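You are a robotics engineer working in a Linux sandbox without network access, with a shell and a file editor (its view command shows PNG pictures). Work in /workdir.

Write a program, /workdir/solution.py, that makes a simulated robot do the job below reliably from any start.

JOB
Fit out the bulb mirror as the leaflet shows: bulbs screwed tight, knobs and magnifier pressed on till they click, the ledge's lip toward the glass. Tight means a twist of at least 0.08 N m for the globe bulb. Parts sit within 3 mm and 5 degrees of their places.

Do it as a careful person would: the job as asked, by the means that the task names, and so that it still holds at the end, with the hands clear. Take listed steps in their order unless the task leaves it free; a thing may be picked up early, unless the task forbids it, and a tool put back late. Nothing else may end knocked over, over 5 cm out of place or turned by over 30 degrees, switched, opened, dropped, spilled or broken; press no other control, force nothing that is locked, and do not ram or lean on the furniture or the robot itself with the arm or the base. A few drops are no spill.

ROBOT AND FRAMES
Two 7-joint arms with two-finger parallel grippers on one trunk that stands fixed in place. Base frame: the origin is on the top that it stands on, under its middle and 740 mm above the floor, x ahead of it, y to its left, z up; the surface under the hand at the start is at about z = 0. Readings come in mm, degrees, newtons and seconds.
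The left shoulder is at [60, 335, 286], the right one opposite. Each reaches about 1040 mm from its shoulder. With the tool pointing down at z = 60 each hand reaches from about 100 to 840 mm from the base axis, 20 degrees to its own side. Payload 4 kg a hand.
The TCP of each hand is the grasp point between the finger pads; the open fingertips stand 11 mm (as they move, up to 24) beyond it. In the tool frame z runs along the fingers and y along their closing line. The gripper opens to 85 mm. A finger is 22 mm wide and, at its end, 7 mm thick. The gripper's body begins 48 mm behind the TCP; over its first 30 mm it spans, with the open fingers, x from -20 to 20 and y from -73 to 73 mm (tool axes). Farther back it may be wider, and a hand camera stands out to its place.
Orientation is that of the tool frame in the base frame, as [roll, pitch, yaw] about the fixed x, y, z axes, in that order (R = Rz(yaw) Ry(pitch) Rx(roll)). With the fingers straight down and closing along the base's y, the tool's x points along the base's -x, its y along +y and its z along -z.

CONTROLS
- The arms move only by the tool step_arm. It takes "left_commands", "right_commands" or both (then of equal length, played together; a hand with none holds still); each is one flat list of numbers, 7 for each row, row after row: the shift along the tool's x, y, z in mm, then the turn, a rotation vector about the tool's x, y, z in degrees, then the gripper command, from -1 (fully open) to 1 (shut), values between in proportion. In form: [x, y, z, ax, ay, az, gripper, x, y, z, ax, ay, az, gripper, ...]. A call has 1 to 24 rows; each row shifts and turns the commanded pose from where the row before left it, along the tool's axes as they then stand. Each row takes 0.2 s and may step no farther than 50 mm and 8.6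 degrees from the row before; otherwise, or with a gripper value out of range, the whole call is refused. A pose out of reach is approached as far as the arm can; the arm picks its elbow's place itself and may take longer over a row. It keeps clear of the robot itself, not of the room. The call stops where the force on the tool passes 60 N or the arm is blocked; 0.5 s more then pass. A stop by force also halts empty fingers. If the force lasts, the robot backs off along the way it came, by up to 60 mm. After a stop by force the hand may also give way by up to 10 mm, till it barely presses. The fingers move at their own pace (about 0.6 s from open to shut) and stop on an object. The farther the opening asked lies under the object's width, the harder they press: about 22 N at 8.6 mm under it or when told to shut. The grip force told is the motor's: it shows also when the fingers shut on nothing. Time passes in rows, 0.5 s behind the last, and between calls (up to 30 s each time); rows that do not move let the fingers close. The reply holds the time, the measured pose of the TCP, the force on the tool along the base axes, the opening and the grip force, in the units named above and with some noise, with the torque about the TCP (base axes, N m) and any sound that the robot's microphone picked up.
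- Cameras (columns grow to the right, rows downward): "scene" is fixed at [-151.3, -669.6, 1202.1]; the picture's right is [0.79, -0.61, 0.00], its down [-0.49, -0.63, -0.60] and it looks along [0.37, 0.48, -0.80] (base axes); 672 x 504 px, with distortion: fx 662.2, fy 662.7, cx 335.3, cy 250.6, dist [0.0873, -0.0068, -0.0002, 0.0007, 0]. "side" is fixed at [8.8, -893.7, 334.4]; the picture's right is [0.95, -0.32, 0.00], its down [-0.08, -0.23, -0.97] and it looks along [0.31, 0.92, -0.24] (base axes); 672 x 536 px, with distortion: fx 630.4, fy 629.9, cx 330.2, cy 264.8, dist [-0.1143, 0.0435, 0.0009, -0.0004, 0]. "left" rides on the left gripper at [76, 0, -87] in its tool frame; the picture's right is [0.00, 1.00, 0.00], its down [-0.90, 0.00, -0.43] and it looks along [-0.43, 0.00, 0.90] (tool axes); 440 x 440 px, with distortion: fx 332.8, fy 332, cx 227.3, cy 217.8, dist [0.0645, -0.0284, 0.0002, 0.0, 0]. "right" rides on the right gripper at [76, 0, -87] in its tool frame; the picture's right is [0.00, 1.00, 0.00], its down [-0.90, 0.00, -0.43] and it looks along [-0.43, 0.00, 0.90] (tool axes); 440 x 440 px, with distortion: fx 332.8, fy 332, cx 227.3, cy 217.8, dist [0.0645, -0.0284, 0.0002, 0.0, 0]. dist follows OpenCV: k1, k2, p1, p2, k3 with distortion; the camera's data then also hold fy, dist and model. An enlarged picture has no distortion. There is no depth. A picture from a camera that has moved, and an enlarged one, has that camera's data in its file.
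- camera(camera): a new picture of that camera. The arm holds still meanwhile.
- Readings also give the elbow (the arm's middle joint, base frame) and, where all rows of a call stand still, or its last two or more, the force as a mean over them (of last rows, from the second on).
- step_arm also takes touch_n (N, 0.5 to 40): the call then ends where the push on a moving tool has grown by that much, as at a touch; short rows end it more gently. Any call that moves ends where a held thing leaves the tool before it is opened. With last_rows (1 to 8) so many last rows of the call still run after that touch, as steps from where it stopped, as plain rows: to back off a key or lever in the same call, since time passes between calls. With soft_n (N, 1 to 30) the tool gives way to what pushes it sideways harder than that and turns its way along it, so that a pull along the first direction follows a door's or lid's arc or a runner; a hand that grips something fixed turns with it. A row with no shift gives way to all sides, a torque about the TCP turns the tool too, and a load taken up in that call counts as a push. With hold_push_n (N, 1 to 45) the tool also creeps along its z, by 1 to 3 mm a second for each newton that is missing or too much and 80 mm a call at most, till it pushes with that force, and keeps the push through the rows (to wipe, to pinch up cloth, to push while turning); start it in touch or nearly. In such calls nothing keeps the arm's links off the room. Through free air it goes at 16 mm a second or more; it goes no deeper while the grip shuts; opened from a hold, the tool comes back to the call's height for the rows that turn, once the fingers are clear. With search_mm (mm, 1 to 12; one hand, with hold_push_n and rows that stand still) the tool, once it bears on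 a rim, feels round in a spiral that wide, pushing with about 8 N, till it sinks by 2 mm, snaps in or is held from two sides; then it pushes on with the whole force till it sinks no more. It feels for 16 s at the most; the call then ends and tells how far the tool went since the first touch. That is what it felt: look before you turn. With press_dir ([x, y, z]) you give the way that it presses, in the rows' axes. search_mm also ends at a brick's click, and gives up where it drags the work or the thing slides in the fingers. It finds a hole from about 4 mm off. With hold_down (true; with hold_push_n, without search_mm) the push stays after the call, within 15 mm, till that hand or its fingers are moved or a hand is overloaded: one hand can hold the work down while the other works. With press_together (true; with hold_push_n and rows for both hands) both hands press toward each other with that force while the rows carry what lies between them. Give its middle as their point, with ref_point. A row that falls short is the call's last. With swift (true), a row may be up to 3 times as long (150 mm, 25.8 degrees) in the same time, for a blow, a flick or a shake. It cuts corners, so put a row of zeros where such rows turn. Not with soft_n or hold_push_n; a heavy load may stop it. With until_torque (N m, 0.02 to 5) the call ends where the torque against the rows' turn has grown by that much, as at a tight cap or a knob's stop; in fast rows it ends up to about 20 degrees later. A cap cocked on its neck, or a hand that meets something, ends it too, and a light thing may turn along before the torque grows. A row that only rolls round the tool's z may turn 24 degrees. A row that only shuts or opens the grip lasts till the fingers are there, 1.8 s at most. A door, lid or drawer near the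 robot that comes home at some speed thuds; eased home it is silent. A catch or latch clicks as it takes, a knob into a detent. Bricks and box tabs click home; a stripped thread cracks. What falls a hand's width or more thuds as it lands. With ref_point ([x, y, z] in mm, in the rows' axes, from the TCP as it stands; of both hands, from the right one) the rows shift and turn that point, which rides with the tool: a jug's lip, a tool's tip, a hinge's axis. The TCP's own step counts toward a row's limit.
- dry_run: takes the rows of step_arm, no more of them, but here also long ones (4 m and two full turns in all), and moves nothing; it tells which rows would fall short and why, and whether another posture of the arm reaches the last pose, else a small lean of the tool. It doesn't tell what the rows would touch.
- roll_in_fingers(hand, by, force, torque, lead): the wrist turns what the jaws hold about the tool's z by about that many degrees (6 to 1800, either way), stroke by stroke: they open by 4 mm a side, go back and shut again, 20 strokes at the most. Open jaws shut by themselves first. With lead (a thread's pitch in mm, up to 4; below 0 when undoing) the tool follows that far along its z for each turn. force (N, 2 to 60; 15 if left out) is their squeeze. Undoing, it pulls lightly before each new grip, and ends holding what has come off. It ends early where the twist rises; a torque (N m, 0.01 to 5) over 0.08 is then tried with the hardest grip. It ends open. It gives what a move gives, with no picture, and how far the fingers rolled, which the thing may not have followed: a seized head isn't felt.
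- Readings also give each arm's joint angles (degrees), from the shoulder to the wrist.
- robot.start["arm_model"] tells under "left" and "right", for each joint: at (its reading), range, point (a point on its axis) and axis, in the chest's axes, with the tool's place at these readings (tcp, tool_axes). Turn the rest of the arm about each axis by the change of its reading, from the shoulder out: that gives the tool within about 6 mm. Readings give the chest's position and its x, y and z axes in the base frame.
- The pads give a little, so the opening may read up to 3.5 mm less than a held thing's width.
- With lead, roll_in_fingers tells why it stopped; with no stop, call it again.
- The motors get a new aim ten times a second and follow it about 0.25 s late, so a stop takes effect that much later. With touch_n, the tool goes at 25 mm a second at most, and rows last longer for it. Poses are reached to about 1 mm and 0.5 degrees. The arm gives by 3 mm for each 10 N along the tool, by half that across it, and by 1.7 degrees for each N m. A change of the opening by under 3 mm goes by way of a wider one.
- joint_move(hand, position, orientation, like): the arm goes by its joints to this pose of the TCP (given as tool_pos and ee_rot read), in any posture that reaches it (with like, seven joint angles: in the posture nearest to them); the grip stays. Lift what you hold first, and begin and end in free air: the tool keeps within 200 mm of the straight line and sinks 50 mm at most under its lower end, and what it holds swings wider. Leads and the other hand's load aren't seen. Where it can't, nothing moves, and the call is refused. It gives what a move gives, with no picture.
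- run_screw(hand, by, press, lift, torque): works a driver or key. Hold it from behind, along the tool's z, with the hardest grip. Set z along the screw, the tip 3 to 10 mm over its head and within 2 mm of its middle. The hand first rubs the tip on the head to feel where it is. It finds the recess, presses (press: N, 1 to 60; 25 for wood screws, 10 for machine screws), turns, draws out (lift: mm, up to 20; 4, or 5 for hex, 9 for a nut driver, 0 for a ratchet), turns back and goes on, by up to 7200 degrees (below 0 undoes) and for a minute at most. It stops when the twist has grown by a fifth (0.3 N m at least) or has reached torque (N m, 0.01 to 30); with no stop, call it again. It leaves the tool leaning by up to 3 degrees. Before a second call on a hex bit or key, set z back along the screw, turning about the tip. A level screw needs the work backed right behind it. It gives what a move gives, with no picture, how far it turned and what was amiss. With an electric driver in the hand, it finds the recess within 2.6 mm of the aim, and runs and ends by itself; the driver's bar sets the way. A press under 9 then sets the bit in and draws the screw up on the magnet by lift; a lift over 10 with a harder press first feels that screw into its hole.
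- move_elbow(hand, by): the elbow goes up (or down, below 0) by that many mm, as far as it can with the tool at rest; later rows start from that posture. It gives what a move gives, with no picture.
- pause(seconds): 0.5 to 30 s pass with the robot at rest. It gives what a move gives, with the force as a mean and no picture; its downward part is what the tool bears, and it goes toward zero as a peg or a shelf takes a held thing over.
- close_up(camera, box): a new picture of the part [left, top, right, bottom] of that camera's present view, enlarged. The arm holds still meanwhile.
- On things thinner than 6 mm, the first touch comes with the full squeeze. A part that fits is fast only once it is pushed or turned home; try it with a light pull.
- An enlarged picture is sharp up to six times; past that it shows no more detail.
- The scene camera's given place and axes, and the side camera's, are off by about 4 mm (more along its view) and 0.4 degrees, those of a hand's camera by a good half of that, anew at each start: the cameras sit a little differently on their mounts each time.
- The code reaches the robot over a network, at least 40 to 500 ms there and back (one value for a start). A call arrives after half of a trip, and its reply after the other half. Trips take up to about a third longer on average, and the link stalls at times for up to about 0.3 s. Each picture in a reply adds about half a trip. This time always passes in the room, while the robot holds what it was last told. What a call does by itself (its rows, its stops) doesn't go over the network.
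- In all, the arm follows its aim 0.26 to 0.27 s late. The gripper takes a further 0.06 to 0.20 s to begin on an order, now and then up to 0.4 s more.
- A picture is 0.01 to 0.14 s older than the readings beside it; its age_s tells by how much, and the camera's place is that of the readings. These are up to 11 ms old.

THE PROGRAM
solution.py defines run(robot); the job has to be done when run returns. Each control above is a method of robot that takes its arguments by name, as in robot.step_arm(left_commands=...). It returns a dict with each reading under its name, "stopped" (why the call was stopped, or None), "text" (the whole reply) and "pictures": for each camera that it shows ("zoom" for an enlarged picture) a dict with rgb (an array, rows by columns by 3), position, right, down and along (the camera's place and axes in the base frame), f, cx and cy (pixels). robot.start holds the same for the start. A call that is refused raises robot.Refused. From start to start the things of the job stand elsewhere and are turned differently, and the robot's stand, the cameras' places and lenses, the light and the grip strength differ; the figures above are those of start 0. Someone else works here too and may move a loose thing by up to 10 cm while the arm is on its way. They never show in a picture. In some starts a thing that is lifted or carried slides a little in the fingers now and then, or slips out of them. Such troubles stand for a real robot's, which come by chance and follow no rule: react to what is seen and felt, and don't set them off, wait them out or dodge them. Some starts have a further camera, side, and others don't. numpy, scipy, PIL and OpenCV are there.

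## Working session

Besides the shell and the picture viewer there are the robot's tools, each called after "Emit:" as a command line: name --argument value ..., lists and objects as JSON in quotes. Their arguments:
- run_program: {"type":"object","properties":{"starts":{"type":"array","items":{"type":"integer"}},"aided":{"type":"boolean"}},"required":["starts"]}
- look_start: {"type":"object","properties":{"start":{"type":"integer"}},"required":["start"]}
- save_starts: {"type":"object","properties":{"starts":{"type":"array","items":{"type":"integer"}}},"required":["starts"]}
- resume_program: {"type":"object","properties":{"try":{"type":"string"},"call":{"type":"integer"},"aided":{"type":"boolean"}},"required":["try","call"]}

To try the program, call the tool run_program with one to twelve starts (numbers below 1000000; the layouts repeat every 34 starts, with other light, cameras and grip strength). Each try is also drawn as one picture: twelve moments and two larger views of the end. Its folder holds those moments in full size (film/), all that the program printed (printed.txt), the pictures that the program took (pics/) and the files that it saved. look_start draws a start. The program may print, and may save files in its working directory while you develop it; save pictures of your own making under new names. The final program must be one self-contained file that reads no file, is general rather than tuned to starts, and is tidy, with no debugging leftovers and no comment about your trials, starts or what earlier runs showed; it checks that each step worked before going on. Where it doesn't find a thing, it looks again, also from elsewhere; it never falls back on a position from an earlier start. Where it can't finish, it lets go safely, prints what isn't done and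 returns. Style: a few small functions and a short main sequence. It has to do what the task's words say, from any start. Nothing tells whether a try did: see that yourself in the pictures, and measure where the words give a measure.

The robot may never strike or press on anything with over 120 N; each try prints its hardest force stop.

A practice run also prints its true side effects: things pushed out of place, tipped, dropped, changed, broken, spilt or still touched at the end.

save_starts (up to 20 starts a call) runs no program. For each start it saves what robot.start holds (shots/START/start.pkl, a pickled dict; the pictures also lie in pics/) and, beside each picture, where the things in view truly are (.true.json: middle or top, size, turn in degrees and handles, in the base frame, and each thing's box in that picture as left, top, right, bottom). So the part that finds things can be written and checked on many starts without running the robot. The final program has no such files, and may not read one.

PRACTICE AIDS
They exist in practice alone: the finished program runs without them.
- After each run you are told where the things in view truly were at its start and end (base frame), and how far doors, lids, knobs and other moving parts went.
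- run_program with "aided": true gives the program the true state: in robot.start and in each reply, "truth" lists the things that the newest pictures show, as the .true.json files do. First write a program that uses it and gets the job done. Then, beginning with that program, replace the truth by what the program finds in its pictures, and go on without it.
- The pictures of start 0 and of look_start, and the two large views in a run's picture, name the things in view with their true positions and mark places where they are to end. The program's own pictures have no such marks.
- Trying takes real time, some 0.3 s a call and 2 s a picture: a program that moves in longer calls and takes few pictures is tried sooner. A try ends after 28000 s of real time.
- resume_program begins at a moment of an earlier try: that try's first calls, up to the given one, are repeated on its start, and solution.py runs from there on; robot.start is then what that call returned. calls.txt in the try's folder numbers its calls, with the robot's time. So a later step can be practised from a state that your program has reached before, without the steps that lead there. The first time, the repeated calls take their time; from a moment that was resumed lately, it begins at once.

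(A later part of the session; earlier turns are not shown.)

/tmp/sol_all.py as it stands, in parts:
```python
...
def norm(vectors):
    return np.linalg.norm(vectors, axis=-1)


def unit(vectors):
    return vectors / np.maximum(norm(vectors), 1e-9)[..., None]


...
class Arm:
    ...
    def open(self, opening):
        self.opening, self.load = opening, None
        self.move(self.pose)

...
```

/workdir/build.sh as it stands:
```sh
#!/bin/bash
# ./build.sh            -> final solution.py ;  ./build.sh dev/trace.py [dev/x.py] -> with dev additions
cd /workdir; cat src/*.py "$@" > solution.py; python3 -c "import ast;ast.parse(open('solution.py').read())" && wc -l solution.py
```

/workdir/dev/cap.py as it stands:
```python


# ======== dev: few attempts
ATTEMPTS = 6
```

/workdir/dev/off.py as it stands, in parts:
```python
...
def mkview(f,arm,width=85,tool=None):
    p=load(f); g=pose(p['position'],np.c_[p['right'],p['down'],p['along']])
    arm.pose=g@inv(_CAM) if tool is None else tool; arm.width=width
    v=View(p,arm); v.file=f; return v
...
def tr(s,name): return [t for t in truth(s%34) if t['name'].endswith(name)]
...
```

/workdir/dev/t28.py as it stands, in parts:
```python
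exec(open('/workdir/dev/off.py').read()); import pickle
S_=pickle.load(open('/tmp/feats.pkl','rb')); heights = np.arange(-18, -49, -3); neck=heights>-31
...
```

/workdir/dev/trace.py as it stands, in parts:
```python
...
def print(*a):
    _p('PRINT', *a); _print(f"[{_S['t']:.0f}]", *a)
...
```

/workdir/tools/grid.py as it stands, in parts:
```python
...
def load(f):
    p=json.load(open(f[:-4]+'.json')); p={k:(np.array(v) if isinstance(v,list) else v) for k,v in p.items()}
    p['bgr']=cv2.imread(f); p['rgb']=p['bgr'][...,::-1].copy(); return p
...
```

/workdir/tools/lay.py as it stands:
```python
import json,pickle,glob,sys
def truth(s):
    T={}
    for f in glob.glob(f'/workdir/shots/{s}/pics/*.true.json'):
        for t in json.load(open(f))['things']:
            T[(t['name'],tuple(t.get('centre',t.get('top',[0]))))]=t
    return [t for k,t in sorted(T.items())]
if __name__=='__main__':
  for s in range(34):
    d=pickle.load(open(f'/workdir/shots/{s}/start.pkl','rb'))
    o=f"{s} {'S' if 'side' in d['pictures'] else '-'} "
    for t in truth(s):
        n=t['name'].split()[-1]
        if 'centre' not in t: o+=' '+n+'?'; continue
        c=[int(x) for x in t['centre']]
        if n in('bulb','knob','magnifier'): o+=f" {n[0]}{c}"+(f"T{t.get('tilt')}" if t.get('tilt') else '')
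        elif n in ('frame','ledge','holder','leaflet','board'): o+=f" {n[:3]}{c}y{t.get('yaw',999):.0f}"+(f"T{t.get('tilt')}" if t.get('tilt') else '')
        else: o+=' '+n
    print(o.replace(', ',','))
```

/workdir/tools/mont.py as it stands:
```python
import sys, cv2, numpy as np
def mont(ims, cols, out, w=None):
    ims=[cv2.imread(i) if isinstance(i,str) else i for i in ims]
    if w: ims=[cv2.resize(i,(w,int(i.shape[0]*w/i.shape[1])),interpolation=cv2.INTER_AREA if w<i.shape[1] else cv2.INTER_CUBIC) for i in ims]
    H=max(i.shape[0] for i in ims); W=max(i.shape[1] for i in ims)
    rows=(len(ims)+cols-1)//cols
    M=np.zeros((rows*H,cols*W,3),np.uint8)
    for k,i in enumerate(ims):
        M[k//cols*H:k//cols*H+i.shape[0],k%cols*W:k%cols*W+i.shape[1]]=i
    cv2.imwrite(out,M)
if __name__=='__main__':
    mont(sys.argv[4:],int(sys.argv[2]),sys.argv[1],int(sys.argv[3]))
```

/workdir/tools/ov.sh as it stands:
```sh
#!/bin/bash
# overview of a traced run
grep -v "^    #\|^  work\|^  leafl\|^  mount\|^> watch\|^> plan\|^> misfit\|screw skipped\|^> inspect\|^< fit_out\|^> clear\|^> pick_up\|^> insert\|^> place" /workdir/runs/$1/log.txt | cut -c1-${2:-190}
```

```bash
cd /workdir && cat > dev/t24.py <<'EOF'
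exec(open('/workdir/dev/off.py').read())
ims=[]
for s in range(34):
    L=tr(s,'leaflet')
    if not L: continue
    c=np.array(L[0]['centre']); foot=np.array([c[0]-96.5,c[1],4.5]); up=np.array([.5,0,.866])
    best=None
    for cam in('scene','side'):
        f=f'shots/{s}/pics/000_{cam}.png'
        if not os.path.exists(f): continue
        p=load(f); d=c-p['position']; q=unit(d)@np.array([.866,0,-.5])/norm(d)
        if best is None or q>best[0]: best=(q,p)
    p=best[1]; u,v=np.meshgrid(np.linspace(215,-215,260),np.linspace(305,0,185))
    P=foot+u[...,None]*Y+v[...,None]*up; d=P-p['position']; z=d@p['along']; x=d@p['right']/z; y=d@p['down']/z; r=x*x+y*y; k=p['dist']; g=1+k[0]*r+k[1]*r*r
    im=cv2.remap(p['bgr'],(p['cx']+p['f']*x*g).astype(np.float32),(p['cy']+p['f']*y*g).astype(np.float32),cv2.INTER_CUBIC)
    cv2.putText(im,str(s),(2,14),0,.5,(0,0,255),1); ims.append(im)
while len(ims)%6: ims.append(ims[0]*0)
cv2.imwrite('v/a.png',np.vstack([np.hstack(ims[j:j+6]) for j in range(0,len(ims),6)]))
EOF
python3 dev/t24.py
```

```text
(no output)
```

View /workdir/v/a.png

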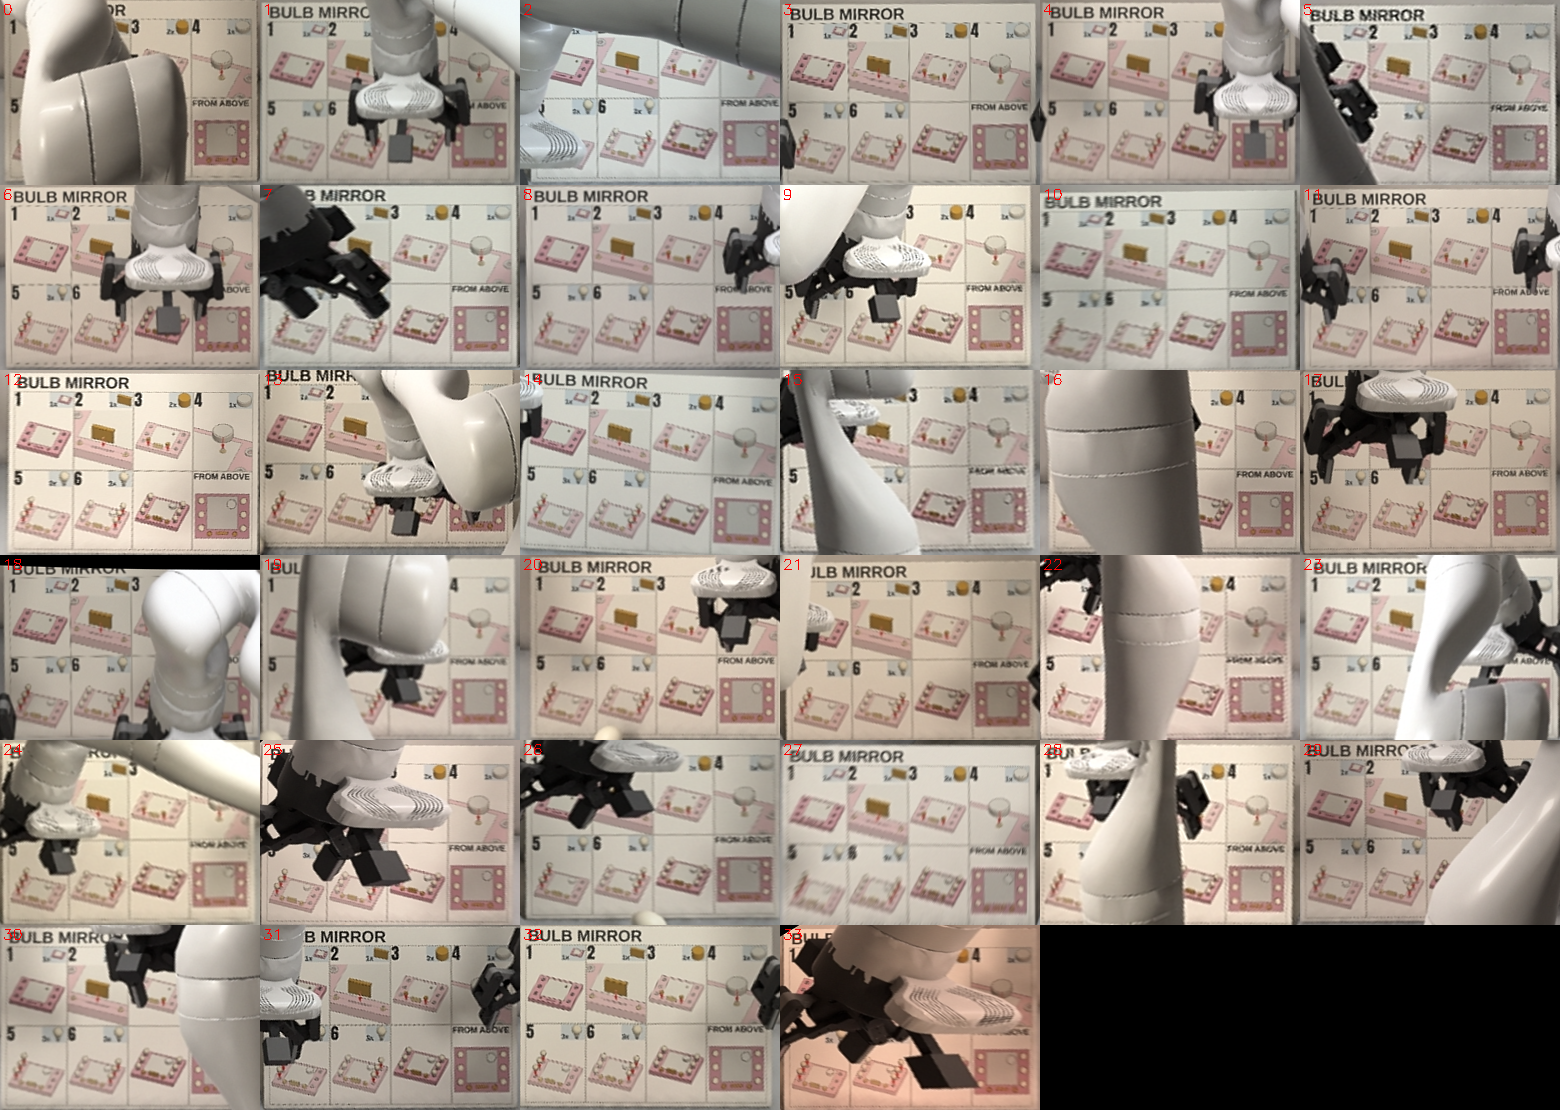

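```bash
cd /workdir && for r in 017 018 019 020; do echo -n "$r: "; for d in runs/${r}_*; do s=${d##*start}; echo -n "$((s%34)) "; done; echo; done; ./build.sh dev/trace.py dev/cap.py; cp -r src src_021; python3 -c "
for l in (21,31,32,13,30,15,1,7,12,17,19,25): print(204+l,end=',')"
```

```text
017: 0 1 5 8 9 13 14 29 
018: 2 7 12 15 16 17 18 19 22 23 25 13 
019: 32 
020: 3 4 6 10 11 20 24 26 27 28 30 33 
1447 solution.py
225,235,236,217,234,219,205,211,216,221,223,229,
```

Emit:
run_program --starts '[225,235,236,217,234,219,205,204,209,212,213,233]' --aided true

```text
start 225: the program ran to its end; ended at 2109 s after 766 calls; force stops 0; side effects: none; picture: runs/021_start225/film.png
truly, at the start (base frame, mm): bulb mirror frame middle [358.0, -45.0, 29.0], turned -90.0 degrees; phone ledge middle [211.0, -407.0, 13.0], turned 164.0 degrees; globe bulb middle [465.0, 374.0, 41.0], turned -71.0 degrees; globe bulb middle [317.0, 346.0, 41.0], turned -15.0 degrees; globe bulb middle [343.0, 157.0, 41.0], turned -84.0 degrees; globe bulb middle [516.0, 297.0, 41.0], turned 125.0 degrees; globe bulb middle [207.0, 221.0, 41.0], turned 9.0 degrees; globe bulb middle [183.0, 133.0, 35.0], turned -5.0 degrees; dimmer knob middle [182.0, -190.0, 13.0], turned 18.0 degrees; dimmer knob middle [449.0, -236.0, 16.0], turned -16.0 degrees; round magnifier middle [206.0, -344.0, 15.0], turned 150.0 degrees; bulb holder middle [363.0, 245.0, 17.0], turned -90.0 degrees; bulb mirror leaflet middle [650.0, -69.0, 133.0], turned -89.0 degrees; blue work board middle [363.0, -45.0, 8.0], turned -90.0 degrees
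truly, at the end (base frame, mm): bulb mirror frame middle [358.0, -45.0, 29.0], turned -90.0 degrees; phone ledge middle [259.0, -45.0, 47.0], turned -90.0 degrees; globe bulb middle [369.0, 80.0, 59.0], turned 126.0 degrees; globe bulb middle [289.0, 80.0, 59.0], turned -1.0 degrees; globe bulb middle [288.0, -170.0, 59.0], turned -98.0 degrees; globe bulb middle [449.0, 79.0, 59.0], turned 7.0 degrees; globe bulb middle [368.0, -170.0, 59.0], turned -95.0 degrees; globe bulb middle [448.0, -171.0, 59.0], turned -139.0 degrees; dimmer knob middle [255.0, 30.0, 52.0], turned -10.0 degrees; dimmer knob middle [254.0, -120.0, 52.0], turned -64.0 degrees; round magnifier middle [428.0, -101.0, 51.0], turned 164.0 degrees; bulb holder middle [363.0, 245.0, 17.0], turned -90.0 degrees
truly, parts that move: dressing table light button slides from 0 (shut) to 3 (open) mm: -0 at the start, -0 to -0 on the way, -0 at the end; ceiling light button slides from 0 (shut) to 3 (open) mm: -0 at the start, -0 to -0 on the way, -0 at the end
[2109] The mirror is fitted out.

start 235: the program ran to its end; ended at 2138 s after 772 calls; force stops 0; side effects: none; picture: runs/021_start235/film.png
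truly, at the start (base frame, mm): bulb mirror frame middle [358.0, -95.0, 29.0], turned -90.0 degrees; phone ledge middle [450.0, -493.0, 13.0], turned -112.0 degrees; globe bulb middle [287.0, 233.0, 45.0], turned -90.0 degrees; globe bulb middle [224.0, 246.0, 41.0], turned -4.0 degrees; globe bulb middle [436.0, 305.0, 41.0], turned 107.0 degrees; globe bulb middle [317.0, 322.0, 41.0], turned -79.0 degrees; globe bulb middle [363.0, 233.0, 45.0], turned -55.0 degrees; globe bulb middle [506.0, 251.0, 41.0], turned 89.0 degrees; dimmer knob middle [199.0, -292.0, 16.0], turned 37.0 degrees; dimmer knob middle [529.0, -470.0, 16.0], turned 20.0 degrees; round magnifier middle [350.0, -474.0, 15.0], turned -27.0 degrees; bulb holder middle [363.0, 195.0, 17.0], turned -90.0 degrees; bulb mirror leaflet middle [643.0, -95.0, 133.0], turned -90.0 degrees; blue work board middle [363.0, -95.0, 8.0], turned -90.0 degrees
truly, at the end (base frame, mm): bulb mirror frame middle [358.0, -95.0, 29.0], turned -90.0 degrees; phone ledge middle [259.0, -94.0, 47.0], turned -90.0 degrees; globe bulb middle [448.0, -220.0, 59.0], turned -135.0 degrees; globe bulb middle [288.0, 30.0, 59.0], turned 41.0 degrees; globe bulb middle [368.0, 30.0, 59.0], turned 124.0 degrees; globe bulb middle [368.0, -220.0, 59.0], turned -124.0 degrees; globe bulb middle [288.0, -220.0, 59.0], turned -160.0 degrees; globe bulb middle [448.0, 30.0, 59.0], turned 149.0 degrees; dimmer knob middle [254.0, -170.0, 52.0], turned -25.0 degrees; dimmer knob middle [254.0, -20.0, 52.0], turned 143.0 degrees; round magnifier middle [428.0, -150.0, 51.0], turned 17.0 degrees; bulb holder middle [363.0, 195.0, 17.0], turned -90.0 degrees
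[2138] The mirror is fitted out.

start 236: the program ran to its end; ended at 2522 s after 899 calls; force stops 0; side effects: none; picture: runs/021_start236/film.png
truly, at the start (base frame, mm): bulb mirror frame middle [355.0, -17.0, 29.0], turned 89.0 degrees; phone ledge middle [513.0, -336.0, 13.0], turned 151.0 degrees; globe bulb middle [295.0, 325.0, 41.0], turned 138.0 degrees; globe bulb middle [498.0, 281.0, 41.0], turned -162.0 degrees; globe bulb middle [498.0, 202.0, 41.0], turned -167.0 degrees; globe bulb middle [213.0, 279.0, 41.0], turned 83.0 degrees; globe bulb middle [363.0, 207.0, 45.0], turned -90.0 degrees; globe bulb middle [407.0, 371.0, 41.0], turned 89.0 degrees; dimmer knob middle [178.0, -112.0, 10.0], turned 110.0 degrees; dimmer knob middle [312.0, -449.0, 16.0], turned -25.0 degrees; round magnifier middle [194.0, -333.0, 15.0], turned 39.0 degrees; bulb holder middle [363.0, 245.0, 17.0], turned -90.0 degrees; bulb mirror leaflet middle [643.0, -45.0, 133.0], turned -90.0 degrees; blue work board middle [363.0, -45.0, 8.0], turned -90.0 degrees
truly, at the end (base frame, mm): bulb mirror frame middle [354.0, -17.0, 29.0], turned 89.0 degrees; phone ledge middle [454.0, -18.0, 47.0], turned 89.0 degrees; globe bulb middle [427.0, 107.0, 59.0], turned -177.0 degrees; globe bulb middle [341.0, -141.0, 59.0], turned -87.0 degrees; globe bulb middle [261.0, -140.0, 59.0], turned 148.0 degrees; globe bulb middle [347.0, 109.0, 59.0], turned 69.0 degrees; globe bulb middle [267.0, 110.0, 59.0], turned -43.0 degrees; globe bulb middle [421.0, -143.0, 59.0], turned 16.0 degrees; dimmer knob middle [460.0, 56.0, 52.0], turned 143.0 degrees; dimmer knob middle [456.0, -94.0, 52.0], turned 111.0 degrees; round magnifier middle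 [285.0, 40.0, 51.0], turned -99.0 degrees; bulb holder middle [363.0, 245.0, 17.0], turned -90.0 degrees
[378] Looking again: the right hand missed the knob.
[2522] The mirror is fitted out.

start 217: the program ran to its end; ended at 2396 s after 890 calls; force stops 0; side effects: none; picture: runs/021_start217/film.png
truly, at the start (base frame, mm): bulb mirror frame middle [358.0, 5.0, 29.0], turned -90.0 degrees; phone ledge middle [413.0, -211.0, 13.0], turned -54.0 degrees; globe bulb middle [425.0, 203.0, 41.0], turned 78.0 degrees; globe bulb middle [434.0, 423.0, 41.0], turned -77.0 degrees; globe bulb middle [533.0, 271.0, 29.0], turned -153.0 degrees; globe bulb middle [264.0, 427.0, 41.0], turned 25.0 degrees; globe bulb middle [540.0, 229.0, 19.0], turned -43.0 degrees; globe bulb middle [178.0, 271.0, 35.0], turned 163.0 degrees; dimmer knob middle [385.0, -365.0, 16.0], turned 139.0 degrees; dimmer knob middle [197.0, -152.0, 16.0], turned 170.0 degrees; round magnifier middle [541.0, -343.0, 14.0], turned -130.0 degrees; bulb holder middle [363.0, 295.0, 17.0], turned -90.0 degrees; dressing table light button middle [738.0, -430.0, 363.0], slid to -0.0 (shut 0.0, open 3.0); bulb mirror leaflet middle [643.0, 5.0, 133.0], turned -90.0 degrees; ceiling light button middle [738.0, -490.0, 363.0], slid to -0.0 (shut 0.0, open 3.0); blue work board middle [363.0, 5.0, 8.0], turned -90.0 degrees
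truly, at the end (base frame, mm): bulb mirror frame middle [358.0, 4.0, 29.0], turned -90.0 degrees; globe bulb middle [448.0, 130.0, 59.0], turned -11.0 degrees; globe bulb middle [368.0, 129.0, 59.0], turned -45.0 degrees; globe bulb middle [449.0, -120.0, 59.0], turned -13.0 degrees; globe bulb middle [288.0, 129.0, 59.0], turned -33.0 degrees; globe bulb middle [289.0, -121.0, 59.0], turned -68.0 degrees; globe bulb middle [369.0, -121.0, 59.0], turned 151.0 degrees; dimmer knob middle [254.0, 79.0, 52.0], turned -69.0 degrees; dimmer knob middle [254.0, -71.0, 52.0], turned -119.0 degrees; round magnifier middle [428.0, -50.0, 51.0], turned -131.0 degrees; bulb holder middle [363.0, 295.0, 17.0], turned -90.0 degrees
truly, parts that move: dressing table light button slides from 0 (shut) to 3 (open) mm: -0 at the start, -0 to -0 on the way, -0 at the end; ceiling light button slides from 0 (shut) to 3 (open) mm: -0 at the start, -0 to -0 on the way, -0 at the end
[369] Looking again: the right hand missed the knob.
[2396] The mirror is fitted out.

start 234: the program ran to its end; ended at 2497 s after 926 calls; force stops 0; side effects: none; picture: runs/021_start234/film.png
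truly, at the start (base frame, mm): bulb mirror frame middle [283.0, -45.0, 29.0], turned 99.0 degrees; phone ledge middle [259.0, -411.0, 13.0], turned 60.0 degrees; globe bulb middle [136.0, 260.0, 35.0], turned -36.0 degrees; globe bulb middle [171.0, 383.0, 41.0], turned 146.0 degrees; globe bulb middle [491.0, 309.0, 35.0], turned 158.0 degrees; globe bulb middle [208.0, 208.0, 41.0], turned 119.0 degrees; globe bulb middle [315.0, 415.0, 41.0], turned 71.0 degrees; globe bulb middle [381.0, 390.0, 41.0], turned 54.0 degrees; dimmer knob middle [277.0, -338.0, 16.0], turned -154.0 degrees; dimmer knob middle [330.0, -385.0, 16.0], turned -55.0 degrees; round magnifier middle [362.0, -310.0, 15.0], turned 15.0 degrees; bulb mirror leaflet middle [593.0, 18.0, 133.0], turned -90.0 degrees; bulb holder middle [313.0, 295.0, 17.0], turned -90.0 degrees; blue work board middle [313.0, 5.0, 8.0], turned -90.0 degrees; dressing table light button middle [688.0, -430.0, 363.0], slid to -0.0 (shut 0.0, open 3.0); ceiling light button middle [688.0, -490.0, 363.0], slid to -0.0 (shut 0.0, open 3.0)
truly, at the end (base frame, mm): bulb mirror frame middle [283.0, -46.0, 29.0], turned 99.0 degrees; phone ledge middle [382.0, -31.0, 47.0], turned 99.0 degrees; globe bulb middle [176.0, 65.0, 59.0], turned -25.0 degrees; globe bulb middle [255.0, 76.0, 59.0], turned 142.0 degrees; globe bulb middle [334.0, 88.0, 59.0], turned -133.0 degrees; globe bulb middle [213.0, -183.0, 59.0], turned 98.0 degrees; globe bulb middle [371.0, -159.0, 59.0], turned 96.0 degrees; globe bulb middle [292.0, -171.0, 59.0], turned 49.0 degrees; dimmer knob middle [375.0, 44.0, 52.0], turned 165.0 degrees; dimmer knob middle [397.0, -104.0, 52.0], turned 141.0 degrees; round magnifier middle [206.0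, -2.0, 51.0], turned 51.0 degrees; bulb holder middle [313.0, 295.0, 17.0], turned -90.0 degrees; ceiling light button middle [688.0, -490.0, 363.0], slid to -0.0 (shut 0.0, open 3.0); dressing table light button middle [688.0, -430.0, 363.0], slid to -0.0 (shut 0.0, open 3.0)
truly, parts that move: dressing table light button slides from 0 (shut) to 3 (open) mm: -0 at the start, -0 to -0 on the way, -0 at the end; ceiling light button slides from 0 (shut) to 3 (open) mm: -0 at the start, -0 to -0 on the way, -0 at the end
[498] Looking again: the right hand missed the knob.
[2497] The mirror is fitted out.

start 219: the program ran to its end; ended at 2235 s after 854 calls; force stops 0; side effects: none; picture: runs/021_start219/film.png
truly, at the start (base frame, mm): bulb mirror frame middle [324.0, -1.0, 29.0], turned -15.0 degrees; phone ledge middle [294.0, -421.0, 13.0], turned -2.0 degrees; globe bulb middle [286.0, 288.0, 45.0], turned -90.0 degrees; globe bulb middle [276.0, 385.0, 41.0], turned 137.0 degrees; globe bulb middle [386.0, 379.0, 41.0], turned -103.0 degrees; globe bulb middle [201.0, 290.0, 41.0], turned -124.0 degrees; globe bulb middle [529.0, 258.0, 41.0], turned 64.0 degrees; globe bulb middle [438.0, 211.0, 45.0], turned -90.0 degrees; dimmer knob middle [607.0, -406.0, 10.0], turned -149.0 degrees; dimmer knob middle [455.0, -283.0, 16.0], turned 63.0 degrees; round magnifier middle [353.0, -287.0, 15.0], turned -81.0 degrees; bulb mirror leaflet middle [650.0, -73.0, 133.0], turned -89.0 degrees; bulb holder middle [362.0, 250.0, 17.0], turned -90.0 degrees; blue work board middle [360.0, -40.0, 8.0], turned -90.0 degrees
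truly, at the end (base frame, mm): bulb mirror frame middle [323.0, -1.0, 29.0], turned -15.0 degrees; phone ledge middle [297.0, -98.0, 47.0], turned -15.0 degrees; globe bulb middle [425.0, -102.0, 59.0], turned -74.0 degrees; globe bulb middle [184.0, -36.0, 59.0], turned 140.0 degrees; globe bulb middle [205.0, 41.0, 59.0], turned 123.0 degrees; globe bulb middle [446.0, -25.0, 59.0], turned 148.0 degrees; globe bulb middle [226.0, 118.0, 59.0], turned 95.0 degrees; globe bulb middle [468.0, 52.0, 59.0], turned -73.0 degrees; dimmer knob middle [368.0, -122.0, 52.0], turned -75.0 degrees; dimmer knob middle [223.0, -82.0, 52.0], turned -116.0 degrees; round magnifier middle [395.0, 51.0, 51.0], turned -110.0 degrees; bulb holder middle [362.0, 250.0, 17.0], turned -90.0 degrees
truly, parts that move: dressing table light button slides from 0 (shut) to 3 (open) mm: -0 at the start, -0 to -0 on the way, -0 at the end; ceiling light button slides from 0 (shut) to 3 (open) mm: -0 at the start, -0 to -0 on the way, -0 at the end
[521] Looking again: the right hand missed the magnifier.
[2235] The mirror is fitted out.

start 205: the program ran to its end; ended at 2226 s after 803 calls; force stops 0; side effects: none; picture: runs/021_start205/film.png
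truly, at the start (base frame, mm): bulb mirror frame middle [308.0, 55.0, 29.0], turned -90.0 degrees; phone ledge middle [272.0, -139.0, 13.0], turned -5.0 degrees; globe bulb middle [265.0, 247.0, 31.0], turned 171.0 degrees; globe bulb middle [134.0, 265.0, 35.0], turned -28.0 degrees; globe bulb middle [154.0, 370.0, 41.0], turned -150.0 degrees; globe bulb middle [132.0, 25.0, 19.0], turned 113.0 degrees; globe bulb middle [334.0, 446.0, 41.0], turned -148.0 degrees; globe bulb middle [454.0, 432.0, 41.0], turned -23.0 degrees; dimmer knob middle [196.0, -156.0, 16.0], turned -72.0 degrees; dimmer knob middle [150.0, -342.0, 16.0], turned 12.0 degrees; round magnifier middle [404.0, -305.0, 15.0], turned -78.0 degrees; bulb holder middle [313.0, 345.0, 17.0], turned -90.0 degrees; bulb mirror leaflet middle [593.0, 55.0, 133.0], turned -90.0 degrees; blue work board middle [313.0, 55.0, 8.0], turned -90.0 degrees
truly, at the end (base frame, mm): bulb mirror frame middle [308.0, 55.0, 29.0], turned -90.0 degrees; phone ledge middle [209.0, 55.0, 47.0], turned -90.0 degrees; globe bulb middle [238.0, -70.0, 59.0], turned 46.0 degrees; globe bulb middle [318.0, -70.0, 59.0], turned -27.0 degrees; globe bulb middle [398.0, 180.0, 59.0], turned -116.0 degrees; globe bulb middle [398.0, -70.0, 59.0], turned -105.0 degrees; globe bulb middle [238.0, 180.0, 59.0], turned 124.0 degrees; globe bulb middle [318.0, 180.0, 59.0], turned -127.0 degrees; dimmer knob middle [204.0, -20.0, 52.0], turned -53.0 degrees; dimmer knob middle [204.0, 130.0, 52.0], turned -67.0 degrees; round magnifier middle [378.0, 0.0, 51.0], turned -146.0 degrees; bulb holder middle [313.0, 347.0, 17.0], turned -90.0 degrees
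[2226] The mirror is fitted out.

start 204: the program ran to its end; ended at 1291 s after 559 calls; force stops 0; side effects: none; picture: runs/021_start204/film.png
truly, at the start (base frame, mm): bulb mirror frame middle [260.0, -94.0, 28.0], turned -12.0 degrees; phone ledge middle [402.0, -296.0, 9.0], turned 71.0 degrees; globe bulb middle [349.0, 361.0, 41.0], turned -129.0 degrees; globe bulb middle [364.0, 140.0, 41.0], turned 34.0 degrees; globe bulb middle [239.0, 125.0, 41.0], turned -134.0 degrees; globe bulb middle [478.0, 380.0, 41.0], turned -36.0 degrees; globe bulb middle [280.0, 347.0, 41.0], turned -169.0 degrees; globe bulb middle [495.0, 198.0, 41.0], turned -168.0 degrees; dimmer knob middle [344.0, -294.0, 16.0], turned -110.0 degrees; dimmer knob middle [349.0, -433.0, 16.0], turned -90.0 degrees; round magnifier middle [263.0, -359.0, 15.0], turned -34.0 degrees; bulb holder middle [351.0, 260.0, 17.0], turned -90.0 degrees; dressing table light button middle [738.0, -480.0, 363.0], slid to -0.0 (shut 0.0, open 3.0); bulb mirror leaflet middle [643.0, -45.0, 133.0], turned -90.0 degrees; ceiling light button middle [738.0, -540.0, 363.0], slid to -0.0 (shut 0.0, open 3.0); blue work board middle [350.0, -30.0, 8.0], turned -90.0 degrees
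truly, at the end (base frame, mm): bulb mirror frame middle [260.0, -94.0, 28.0], turned -12.0 degrees; phone ledge middle [402.0, -296.0, 9.0], turned 71.0 degrees; globe bulb middle [349.0, 361.0, 41.0], turned -129.0 degrees; globe bulb middle [364.0, 140.0, 41.0], turned 34.0 degrees; globe bulb middle [239.0, 125.0, 41.0], turned -134.0 degrees; globe bulb middle [478.0, 380.0, 41.0], turned -36.0 degrees; globe bulb middle [280.0, 347.0, 41.0], turned -169.0 degrees; globe bulb middle [495.0, 198.0, 41.0], turned -168.0 degrees; dimmer knob middle [344.0, -294.0, 16.0], turned -110.0 degrees; dimmer knob middle [349.0, -433.0, 16.0], turned -90.0 degrees; round magnifier middle [263.0, -359.0, 15.0], turned -34.0 degrees; bulb holder middle [351.0, 260.0, 17.0], turned -90.0 degrees
truly, parts that move: dressing table light button slides from 0 (shut) to 3 (open) mm: -0 at the start, -0 to -0 on the way, -0 at the end; ceiling light button slides from 0 (shut) to 3 (open) mm: -0 at the start, -0 to -0 on the way, -0 at the end
[208] Looking again: no ledge is to be seen that a hand can take.
[412] Looking again: no ledge is to be seen that a hand can take.
[626] Looking again: no ledge is to be seen that a hand can take.
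[845] Looking again: no ledge is to be seen that a hand can take.
[1064] Looking again: no ledge is to be seen that a hand can take.
[1274] Looking again: no ledge is to be seen that a hand can take.
[1291] Not done: the ledge, the left knob, the right knob, the magnifier, bulb 1, bulb 2, bulb 3, bulb 4, bulb 5, bulb 6.

start 209: the program ran to its end; ended at 2624 s after 952 calls; force stops 0; side effects: none; picture: runs/021_start209/film.png
truly, at the start (base frame, mm): bulb mirror frame middle [255.0, 17.0, 28.0], turned 3.0 degrees; phone ledge middle [140.0, -211.0, 12.0], turned -122.0 degrees; globe bulb middle [251.0, 397.0, 41.0], turned -116.0 degrees; globe bulb middle [132.0, 266.0, 35.0], turned -58.0 degrees; globe bulb middle [327.0, 429.0, 41.0], turned -161.0 degrees; globe bulb middle [144.0, 235.0, 25.0], turned 75.0 degrees; globe bulb middle [440.0, 344.0, 41.0], turned -137.0 degrees; globe bulb middle [479.0, 255.0, 41.0], turned 94.0 degrees; dimmer knob middle [294.0, -277.0, 16.0], turned 78.0 degrees; dimmer knob middle [557.0, -346.0, 10.0], turned 159.0 degrees; round magnifier middle [337.0, -189.0, 15.0], turned 63.0 degrees; bulb holder middle [313.0, 295.0, 17.0], turned -90.0 degrees; bulb mirror leaflet middle [593.0, 5.0, 133.0], turned -90.0 degrees; blue work board middle [313.0, 5.0, 8.0], turned -90.0 degrees
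truly, at the end (base frame, mm): bulb mirror frame middle [254.0, 16.0, 28.0], turned 2.0 degrees; phone ledge middle [258.0, -83.0, 46.0], turned 2.0 degrees; globe bulb middle [132.0, -59.0, 57.0], turned -126.0 degrees; globe bulb middle [382.0, -48.0, 59.0], turned -24.0 degrees; globe bulb middle [125.0, 101.0, 57.0], turned 143.0 degrees; globe bulb middle [375.0, 111.0, 59.0], turned 11.0 degrees; globe bulb middle [128.0, 21.0, 57.0], turned 152.0 degrees; globe bulb middle [378.0, 31.0, 59.0], turned -6.0 degrees; dimmer knob middle [183.0, -91.0, 50.0], turned 107.0 degrees; dimmer knob middle [333.0, -84.0, 52.0], turned -104.0 degrees; round magnifier middle [306.0, 89.0, 50.0], turned 75.0 degrees; bulb holder middle [313.0, 295.0, 17.0], turned -90.0 degrees
[286] Looking again: the ledge slipped from the left hand.
[2624] The mirror is fitted out.

start 212: the program ran to its end; ended at 2157 s after 809 calls; force stops 0; side effects: none; picture: runs/021_start212/film.png
truly, at the start (base frame, mm): bulb mirror frame middle [317.0, -89.0, 29.0], turned -172.0 degrees; phone ledge middle [276.0, -395.0, 13.0], turned 58.0 degrees; globe bulb middle [369.0, 302.0, 41.0], turned -98.0 degrees; globe bulb middle [314.0, 114.0, 41.0], turned -103.0 degrees; globe bulb middle [218.0, 209.0, 41.0], turned -160.0 degrees; globe bulb middle [251.0, 323.0, 41.0], turned -44.0 degrees; globe bulb middle [543.0, 155.0, 35.0], turned -36.0 degrees; globe bulb middle [81.0, 18.0, 16.0], turned -50.0 degrees; dimmer knob middle [214.0, -343.0, 16.0], turned -55.0 degrees; dimmer knob middle [421.0, -431.0, 16.0], turned 55.0 degrees; round magnifier middle [413.0, -341.0, 15.0], turned -91.0 degrees; bulb holder middle [363.0, 195.0, 17.0],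 turned -90.0 degrees; blue work board middle [363.0, -95.0, 8.0], turned -90.0 degrees; bulb mirror leaflet middle [643.0, -95.0, 133.0], turned -90.0 degrees
truly, at the end (base frame, mm): bulb mirror frame middle [316.0, -90.0, 29.0], turned -172.0 degrees; phone ledge middle [302.0, 9.0, 47.0], turned -172.0 degrees; globe bulb middle [441.0, -82.0, 60.0], turned -149.0 degrees; globe bulb middle [183.0, -37.0, 59.0], turned -155.0 degrees; globe bulb middle [430.0, -3.0, 59.0], turned 163.0 degrees; globe bulb middle [452.0, -162.0, 60.0], turned -21.0 degrees; globe bulb middle [193.0, -116.0, 59.0], turned -71.0 degrees; globe bulb middle [204.0, -196.0, 59.0], turned -14.0 degrees; dimmer knob middle [376.0, 24.0, 52.0], turned 44.0 degrees; dimmer knob middle [227.0, 3.0, 52.0], turned 156.0 degrees; round magnifier middle [271.0, -166.0, 51.0], turned -39.0 degrees; bulb holder middle [363.0, 195.0, 17.0], turned -90.0 degrees
truly, parts that move: dressing table light button slides from 0 (shut) to 3 (open) mm: -0 at the start, -0 to -0 on the way, -0 at the end; ceiling light button slides from 0 (shut) to 3 (open) mm: -0 at the start, -0 to -0 on the way, -0 at the end
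[2157] The mirror is fitted out.

start 213: the program ran to its end; ended at 2247 s after 877 calls; force stops 0; side effects: none; picture: runs/021_start213/film.png
truly, at the start (base frame, mm): bulb mirror frame middle [249.0, -66.0, 28.0], turned -16.0 degrees; phone ledge middle [315.0, -309.0, 13.0], turned -131.0 degrees; globe bulb middle [228.0, 280.0, 41.0], turned 46.0 degrees; globe bulb middle [505.0, 256.0, 41.0], turned -128.0 degrees; globe bulb middle [201.0, 200.0, 41.0], turned -140.0 degrees; globe bulb middle [212.0, 137.0, 22.0], turned 136.0 degrees; globe bulb middle [480.0, 156.0, 41.0], turned 102.0 degrees; globe bulb middle [369.0, 343.0, 41.0], turned -45.0 degrees; dimmer knob middle [492.0, -262.0, 16.0], turned -85.0 degrees; dimmer knob middle [592.0, -369.0, 10.0], turned -172.0 degrees; round magnifier middle [368.0, -403.0, 15.0], turned -132.0 degrees; blue work board middle [363.0, -45.0, 8.0], turned -90.0 degrees; bulb mirror leaflet middle [643.0, -45.0, 133.0], turned -90.0 degrees; bulb holder middle [363.0, 245.0, 17.0], turned -90.0 degrees
truly, at the end (base frame, mm): bulb mirror frame middle [246.0, -66.0, 28.0], turned -16.0 degrees; phone ledge middle [220.0, -162.0, 45.0], turned -16.0 degrees; globe bulb middle [107.0, -100.0, 56.0], turned 136.0 degrees; globe bulb middle [150.0, 54.0, 57.0], turned -114.0 degrees; globe bulb middle [348.0, -167.0, 60.0], turned 74.0 degrees; globe bulb middle [390.0, -13.0, 60.0], turned -29.0 degrees; globe bulb middle [369.0, -90.0, 60.0], turned 161.0 degrees; globe bulb middle [128.0, -23.0, 57.0], turned -45.0 degrees; dimmer knob middle [146.0, -146.0, 49.0], turned 31.0 degrees; dimmer knob middle [290.0, -187.0, 51.0], turned -90.0 degrees; round magnifier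 middle [318.0, -14.0, 51.0], turned 43.0 degrees; bulb holder middle [363.0, 245.0, 17.0], turned -90.0 degrees
[2247] The mirror is fitted out.

start 233: the program ran to its end; ended at 2354 s after 935 calls; force stops 0; side effects: none; picture: runs/021_start233/film.png
truly, at the start (base frame, mm): bulb mirror frame middle [316.0, -52.0, 29.0], turned 161.0 degrees; phone ledge middle [187.0, -286.0, 12.0], turned 23.0 degrees; globe bulb middle [177.0, 171.0, 35.0], turned -113.0 degrees; globe bulb middle [225.0, 192.0, 22.0], turned 122.0 degrees; globe bulb middle [141.0, 251.0, 16.0], turned -15.0 degrees; globe bulb middle [501.0, 190.0, 41.0], turned 51.0 degrees; globe bulb middle [309.0, 343.0, 41.0], turned -37.0 degrees; globe bulb middle [569.0, 306.0, 15.0], turned -139.0 degrees; dimmer knob middle [360.0, -441.0, 16.0], turned 87.0 degrees; dimmer knob middle [295.0, -440.0, 16.0], turned -104.0 degrees; round magnifier middle [509.0, -405.0, 15.0], turned 12.0 degrees; dressing table light button middle [738.0, -480.0, 363.0], slid to -0.0 (shut 0.0, open 3.0); bulb holder middle [363.0, 245.0, 17.0], turned -90.0 degrees; bulb mirror leaflet middle [650.0, -44.0, 133.0], turned -90.0 degrees; blue work board middle [363.0, -45.0, 8.0], turned -90.0 degrees
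truly, at the end (base frame, mm): bulb mirror frame middle [315.0, -52.0, 29.0], turned 161.0 degrees; phone ledge middle [349.0, 42.0, 47.0], turned 160.0 degrees; globe bulb middle [404.0, -178.0, 59.0], turned -121.0 degrees; globe bulb middle [194.0, -20.0, 59.0], turned -132.0 degrees; globe bulb middle [168.0, -96.0, 59.0], turned 12.0 degrees; globe bulb middle [456.0, -27.0, 59.0], turned 136.0 degrees; globe bulb middle [430.0, -103.0, 60.0], turned -66.0 degrees; globe bulb middle [220.0, 55.0, 59.0], turned 132.0 degrees; dimmer knob middle [420.0, 21.0, 52.0], turned 52.0 degrees; dimmer knob middle [279.0, 71.0, 52.0], turned -109.0 degrees; round magnifier middle [240.0, -100.0, 51.0], turned 127.0 degrees; bulb holder middle [363.0, 245.0, 17.0], turned -90.0 degrees
truly, parts that move: dressing table light button slides from 0 (shut) to 3 (open) mm: -0 at the start, -0 to -0 on the way, -0 at the end
[2354] The mirror is fitted out.
```

```bash
cd /workdir; tools/ov.sh 021_start204 210 | grep -v "find_large" | head -50; python3 tools/lay.py | head -1 | cut -c1-400; grep -m3 "ledge" runs/017_start102/log.txt | cut -c1-200
```

```text
> survey t=20 #4 
< survey cpu 108.6 
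  frame [261.8,-89.1,39.7]z[-0.01,-0.00,1.00] yaw -11.6
  bulb [364.5,140.1,58.3]z[0.02,-0.00,1.00] yaw -0.0
  bulb [349.7,360.5,58.3]z[0.01,-0.02,1.00] yaw -0.4
  bulb [280.7,346.6,58.2]z[0.00,-0.02,1.00] yaw 0.1
  bulb [495.6,198.0,57.9]z[-0.02,-0.01,1.00] yaw -0.4
  bulb [478.7,379.7,57.9]z[-0.01,-0.02,1.00] yaw 0.1
  bulb [240.4,125.0,58.5]z[0.01,-0.01,1.00] yaw -0.5
  ledge [403.7,-295.8,14.0]z[-0.92,0.32,0.23] yaw 70.6
  knob [349.7,-433.6,18.3]z[0.02,0.09,1.00] yaw 124.9
  magnifier [264.1,-359.3,15.1]z[-0.02,-0.07,1.00] yaw 0.5
  knob [345.5,-294.3,16.6]z[0.00,-0.07,1.00] yaw 149.4
> fit_out t=153 #76 the ledge
  fit[measure] ag=0.51 d=[-0.0,-0.0,-0.0,0.1,-0.1,-0.0] ledge [399.8,-298.7,6.3]z[0.91,-0.32,-0.25] T104.3 true [402.0, -296.0, 9.0] yaw 71.0 T78 err [-1.2,-3.0,1.6]
  fit[measure] ag=0.52 d=[-0.1,-0.0,-0.0,0.1,-0.1,0.2] ledge [403.1,-296.1,8.8]z[-0.94,0.33,-0.06] T93.4 true [402.0, -296.0, 9.0] yaw 71.0 T78 err [0.8,-0.0,4.3]
  fit[measure] ag=0.86 d=[0.0,-0.1,-0.0,0.4,0.0,0.1] ledge [403.9,-295.7,14.6]z[-0.92,0.32,0.24] T76.3 true [402.0, -296.0, 9.0] yaw 71.0 T78 err [0.9,0.7,1.3]
  fit[measure] ag=0.57 d=[-0.0,0.0,0.0,0.1,-0.0,-0.0] ledge [401.0,-295.6,12.5]z[0.95,-0.32,0.02] T89.1 true [402.0, -296.0, 9.0] yaw 71.0 T78 err [-0.9,0.4,-1.0]
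< inspect cpu 5.8 ledge [403.9,-295.7,14.6]z[-0.92,0.32,0.24] T76.3 true [402.0, -296.0, 9.0] yaw 71.0 T78 err [0.9,0.7,1.3]
< plan cpu 0.3 []
PRINT Looking again: no ledge is to be seen that a hand can take.
> survey t=223 #96 
< survey cpu 104.6 
  frame [261.8,-89.3,39.7]z[-0.01,-0.00,1.00] yaw -11.7
  bulb [364.6,140.1,58.1]z[-0.00,-0.00,1.00] yaw 0.3
  bulb [349.9,360.7,58.2]z[0.01,-0.03,1.00] yaw -0.3
  bulb [280.9,346.9,58.1]z[0.00,-0.02,1.00] yaw 0.1
  bulb [240.3,125.0,58.2]z[0.01,-0.01,1.00] yaw 0.1
  bulb [495.6,197.7,58.1]z[-0.03,-0.02,1.00] yaw -0.1
  bulb [478.9,379.7,58.0]z[-0.01,-0.02,1.00] yaw 0.6
  ledge [402.7,-295.9,13.8]z[0.93,-0.32,-0.18] yaw -109.1
  knob [349.4,-433.8,18.4]z[-0.03,0.15,0.99] yaw 127.0
  magnifier [264.2,-359.0,16.0]z[-0.03,-0.09,1.00] yaw -0.6
  knob [345.5,-294.3,16.7]z[-0.03,-0.08,1.00] yaw 146.8
> fit_out t=357 #166 the ledge
  fit[measure] ag=0.54 d=[0.0,0.1,-0.0,0.4,-0.1,-0.4] ledge [401.0,-297.0,8.0]z[0.91,-0.31,-0.26] T105.0 true [402.0, -296.0, 9.0] yaw 71.0 T78 err [0.2,-1.0,3.3]
  fit[measure] ag=0.56 d=[-0.1,-0.9,0.1,3.0,-0.2,0.2] ledge [403.0,-295.9,7.5]z[-0.94,0.33,-0.12] T96.8 true [402.0, -296.0, 9.0] yaw 71.0 T78 err [0.5,0.3,2.9]
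  fit[measure] ag=0.86 d=[0.0,-0.1,-0.0,0.3,0.0,0.0] ledge [403.8,-295.5,14.2]z[-0.92,0.32,0.23] T76.6 true [402.0, -296.0, 9.0] yaw 71.0 T78 err [0.8,0.9,0.8]
  fit[measure] ag=0.60 d=[-0.0,-0.0,-0.0,0.1,0.0,-0.0] ledge [400.9,-295.2,12.1]z[0.95,-0.32,0.02] T88.8 true [402.0, -296.0, 9.0] yaw 71.0 T78 err [-1.0,0.8,-1.4]
< inspect cpu 6.2 ledge [403.8,-295.5,14.2]z[-0.92,0.32,0.23] T76.6 true [402.0, -296.0, 9.0] yaw 71.0 T78 err [0.8,0.9,0.8]
< plan cpu 0.3 []
PRINT Looking again: no ledge is to be seen that a hand can take.
> survey t=427 #186 
< survey cpu 112.6 
  frame [261.9,-89.2,39.7]z[-0.01,-0.00,1.00] yaw -11.7
  bulb [364.7,140.0,58.2]z[0.01,-0.00,1.00] yaw 0.2
  bulb [349.8,360.5,58.1]z[-0.01,-0.03,1.00] yaw 0.2
  bulb [495.7,197.6,57.9]z[-0.01,-0.00,1.00] yaw -0.2
  bulb [280.7,346.6,58.1]z[-0.01,0.00,1.00] yaw 0.8
  bulb [240.5,124.9,58.3]z[0.01,-0.00,1.00] yaw 0.2
0 S  boa[350,-30,8]y-90 hol[351,260,17]y-90 fra[260,-94,28]y-12T1 lea[643,-45,133]y-90 k[344,-294,16] k[349,-433,16] b[240,125,41] b[280,347,41] b[349,361,41] b[364,140,41] b[478,379,41] b[495,197,41] led[402,-296,9]y71T78 m[263,-359,15]
  ledge [403.4,-296.5,14.4]z[-0.92,0.32,0.24] yaw 70.7
> fit_out t=137 #75 the ledge
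  fit[measure] ag=0.59 d=[0.9,0.8,0.1,-0.2,-0.1,-1.8] ledge [402.0,-296.3,9.4]z[0.92,-0.32,-0.24] T103.7 true [402.0, -296.0, 9.0] yaw 71.0 T78 err [1.2,-0.0,4.7]
```

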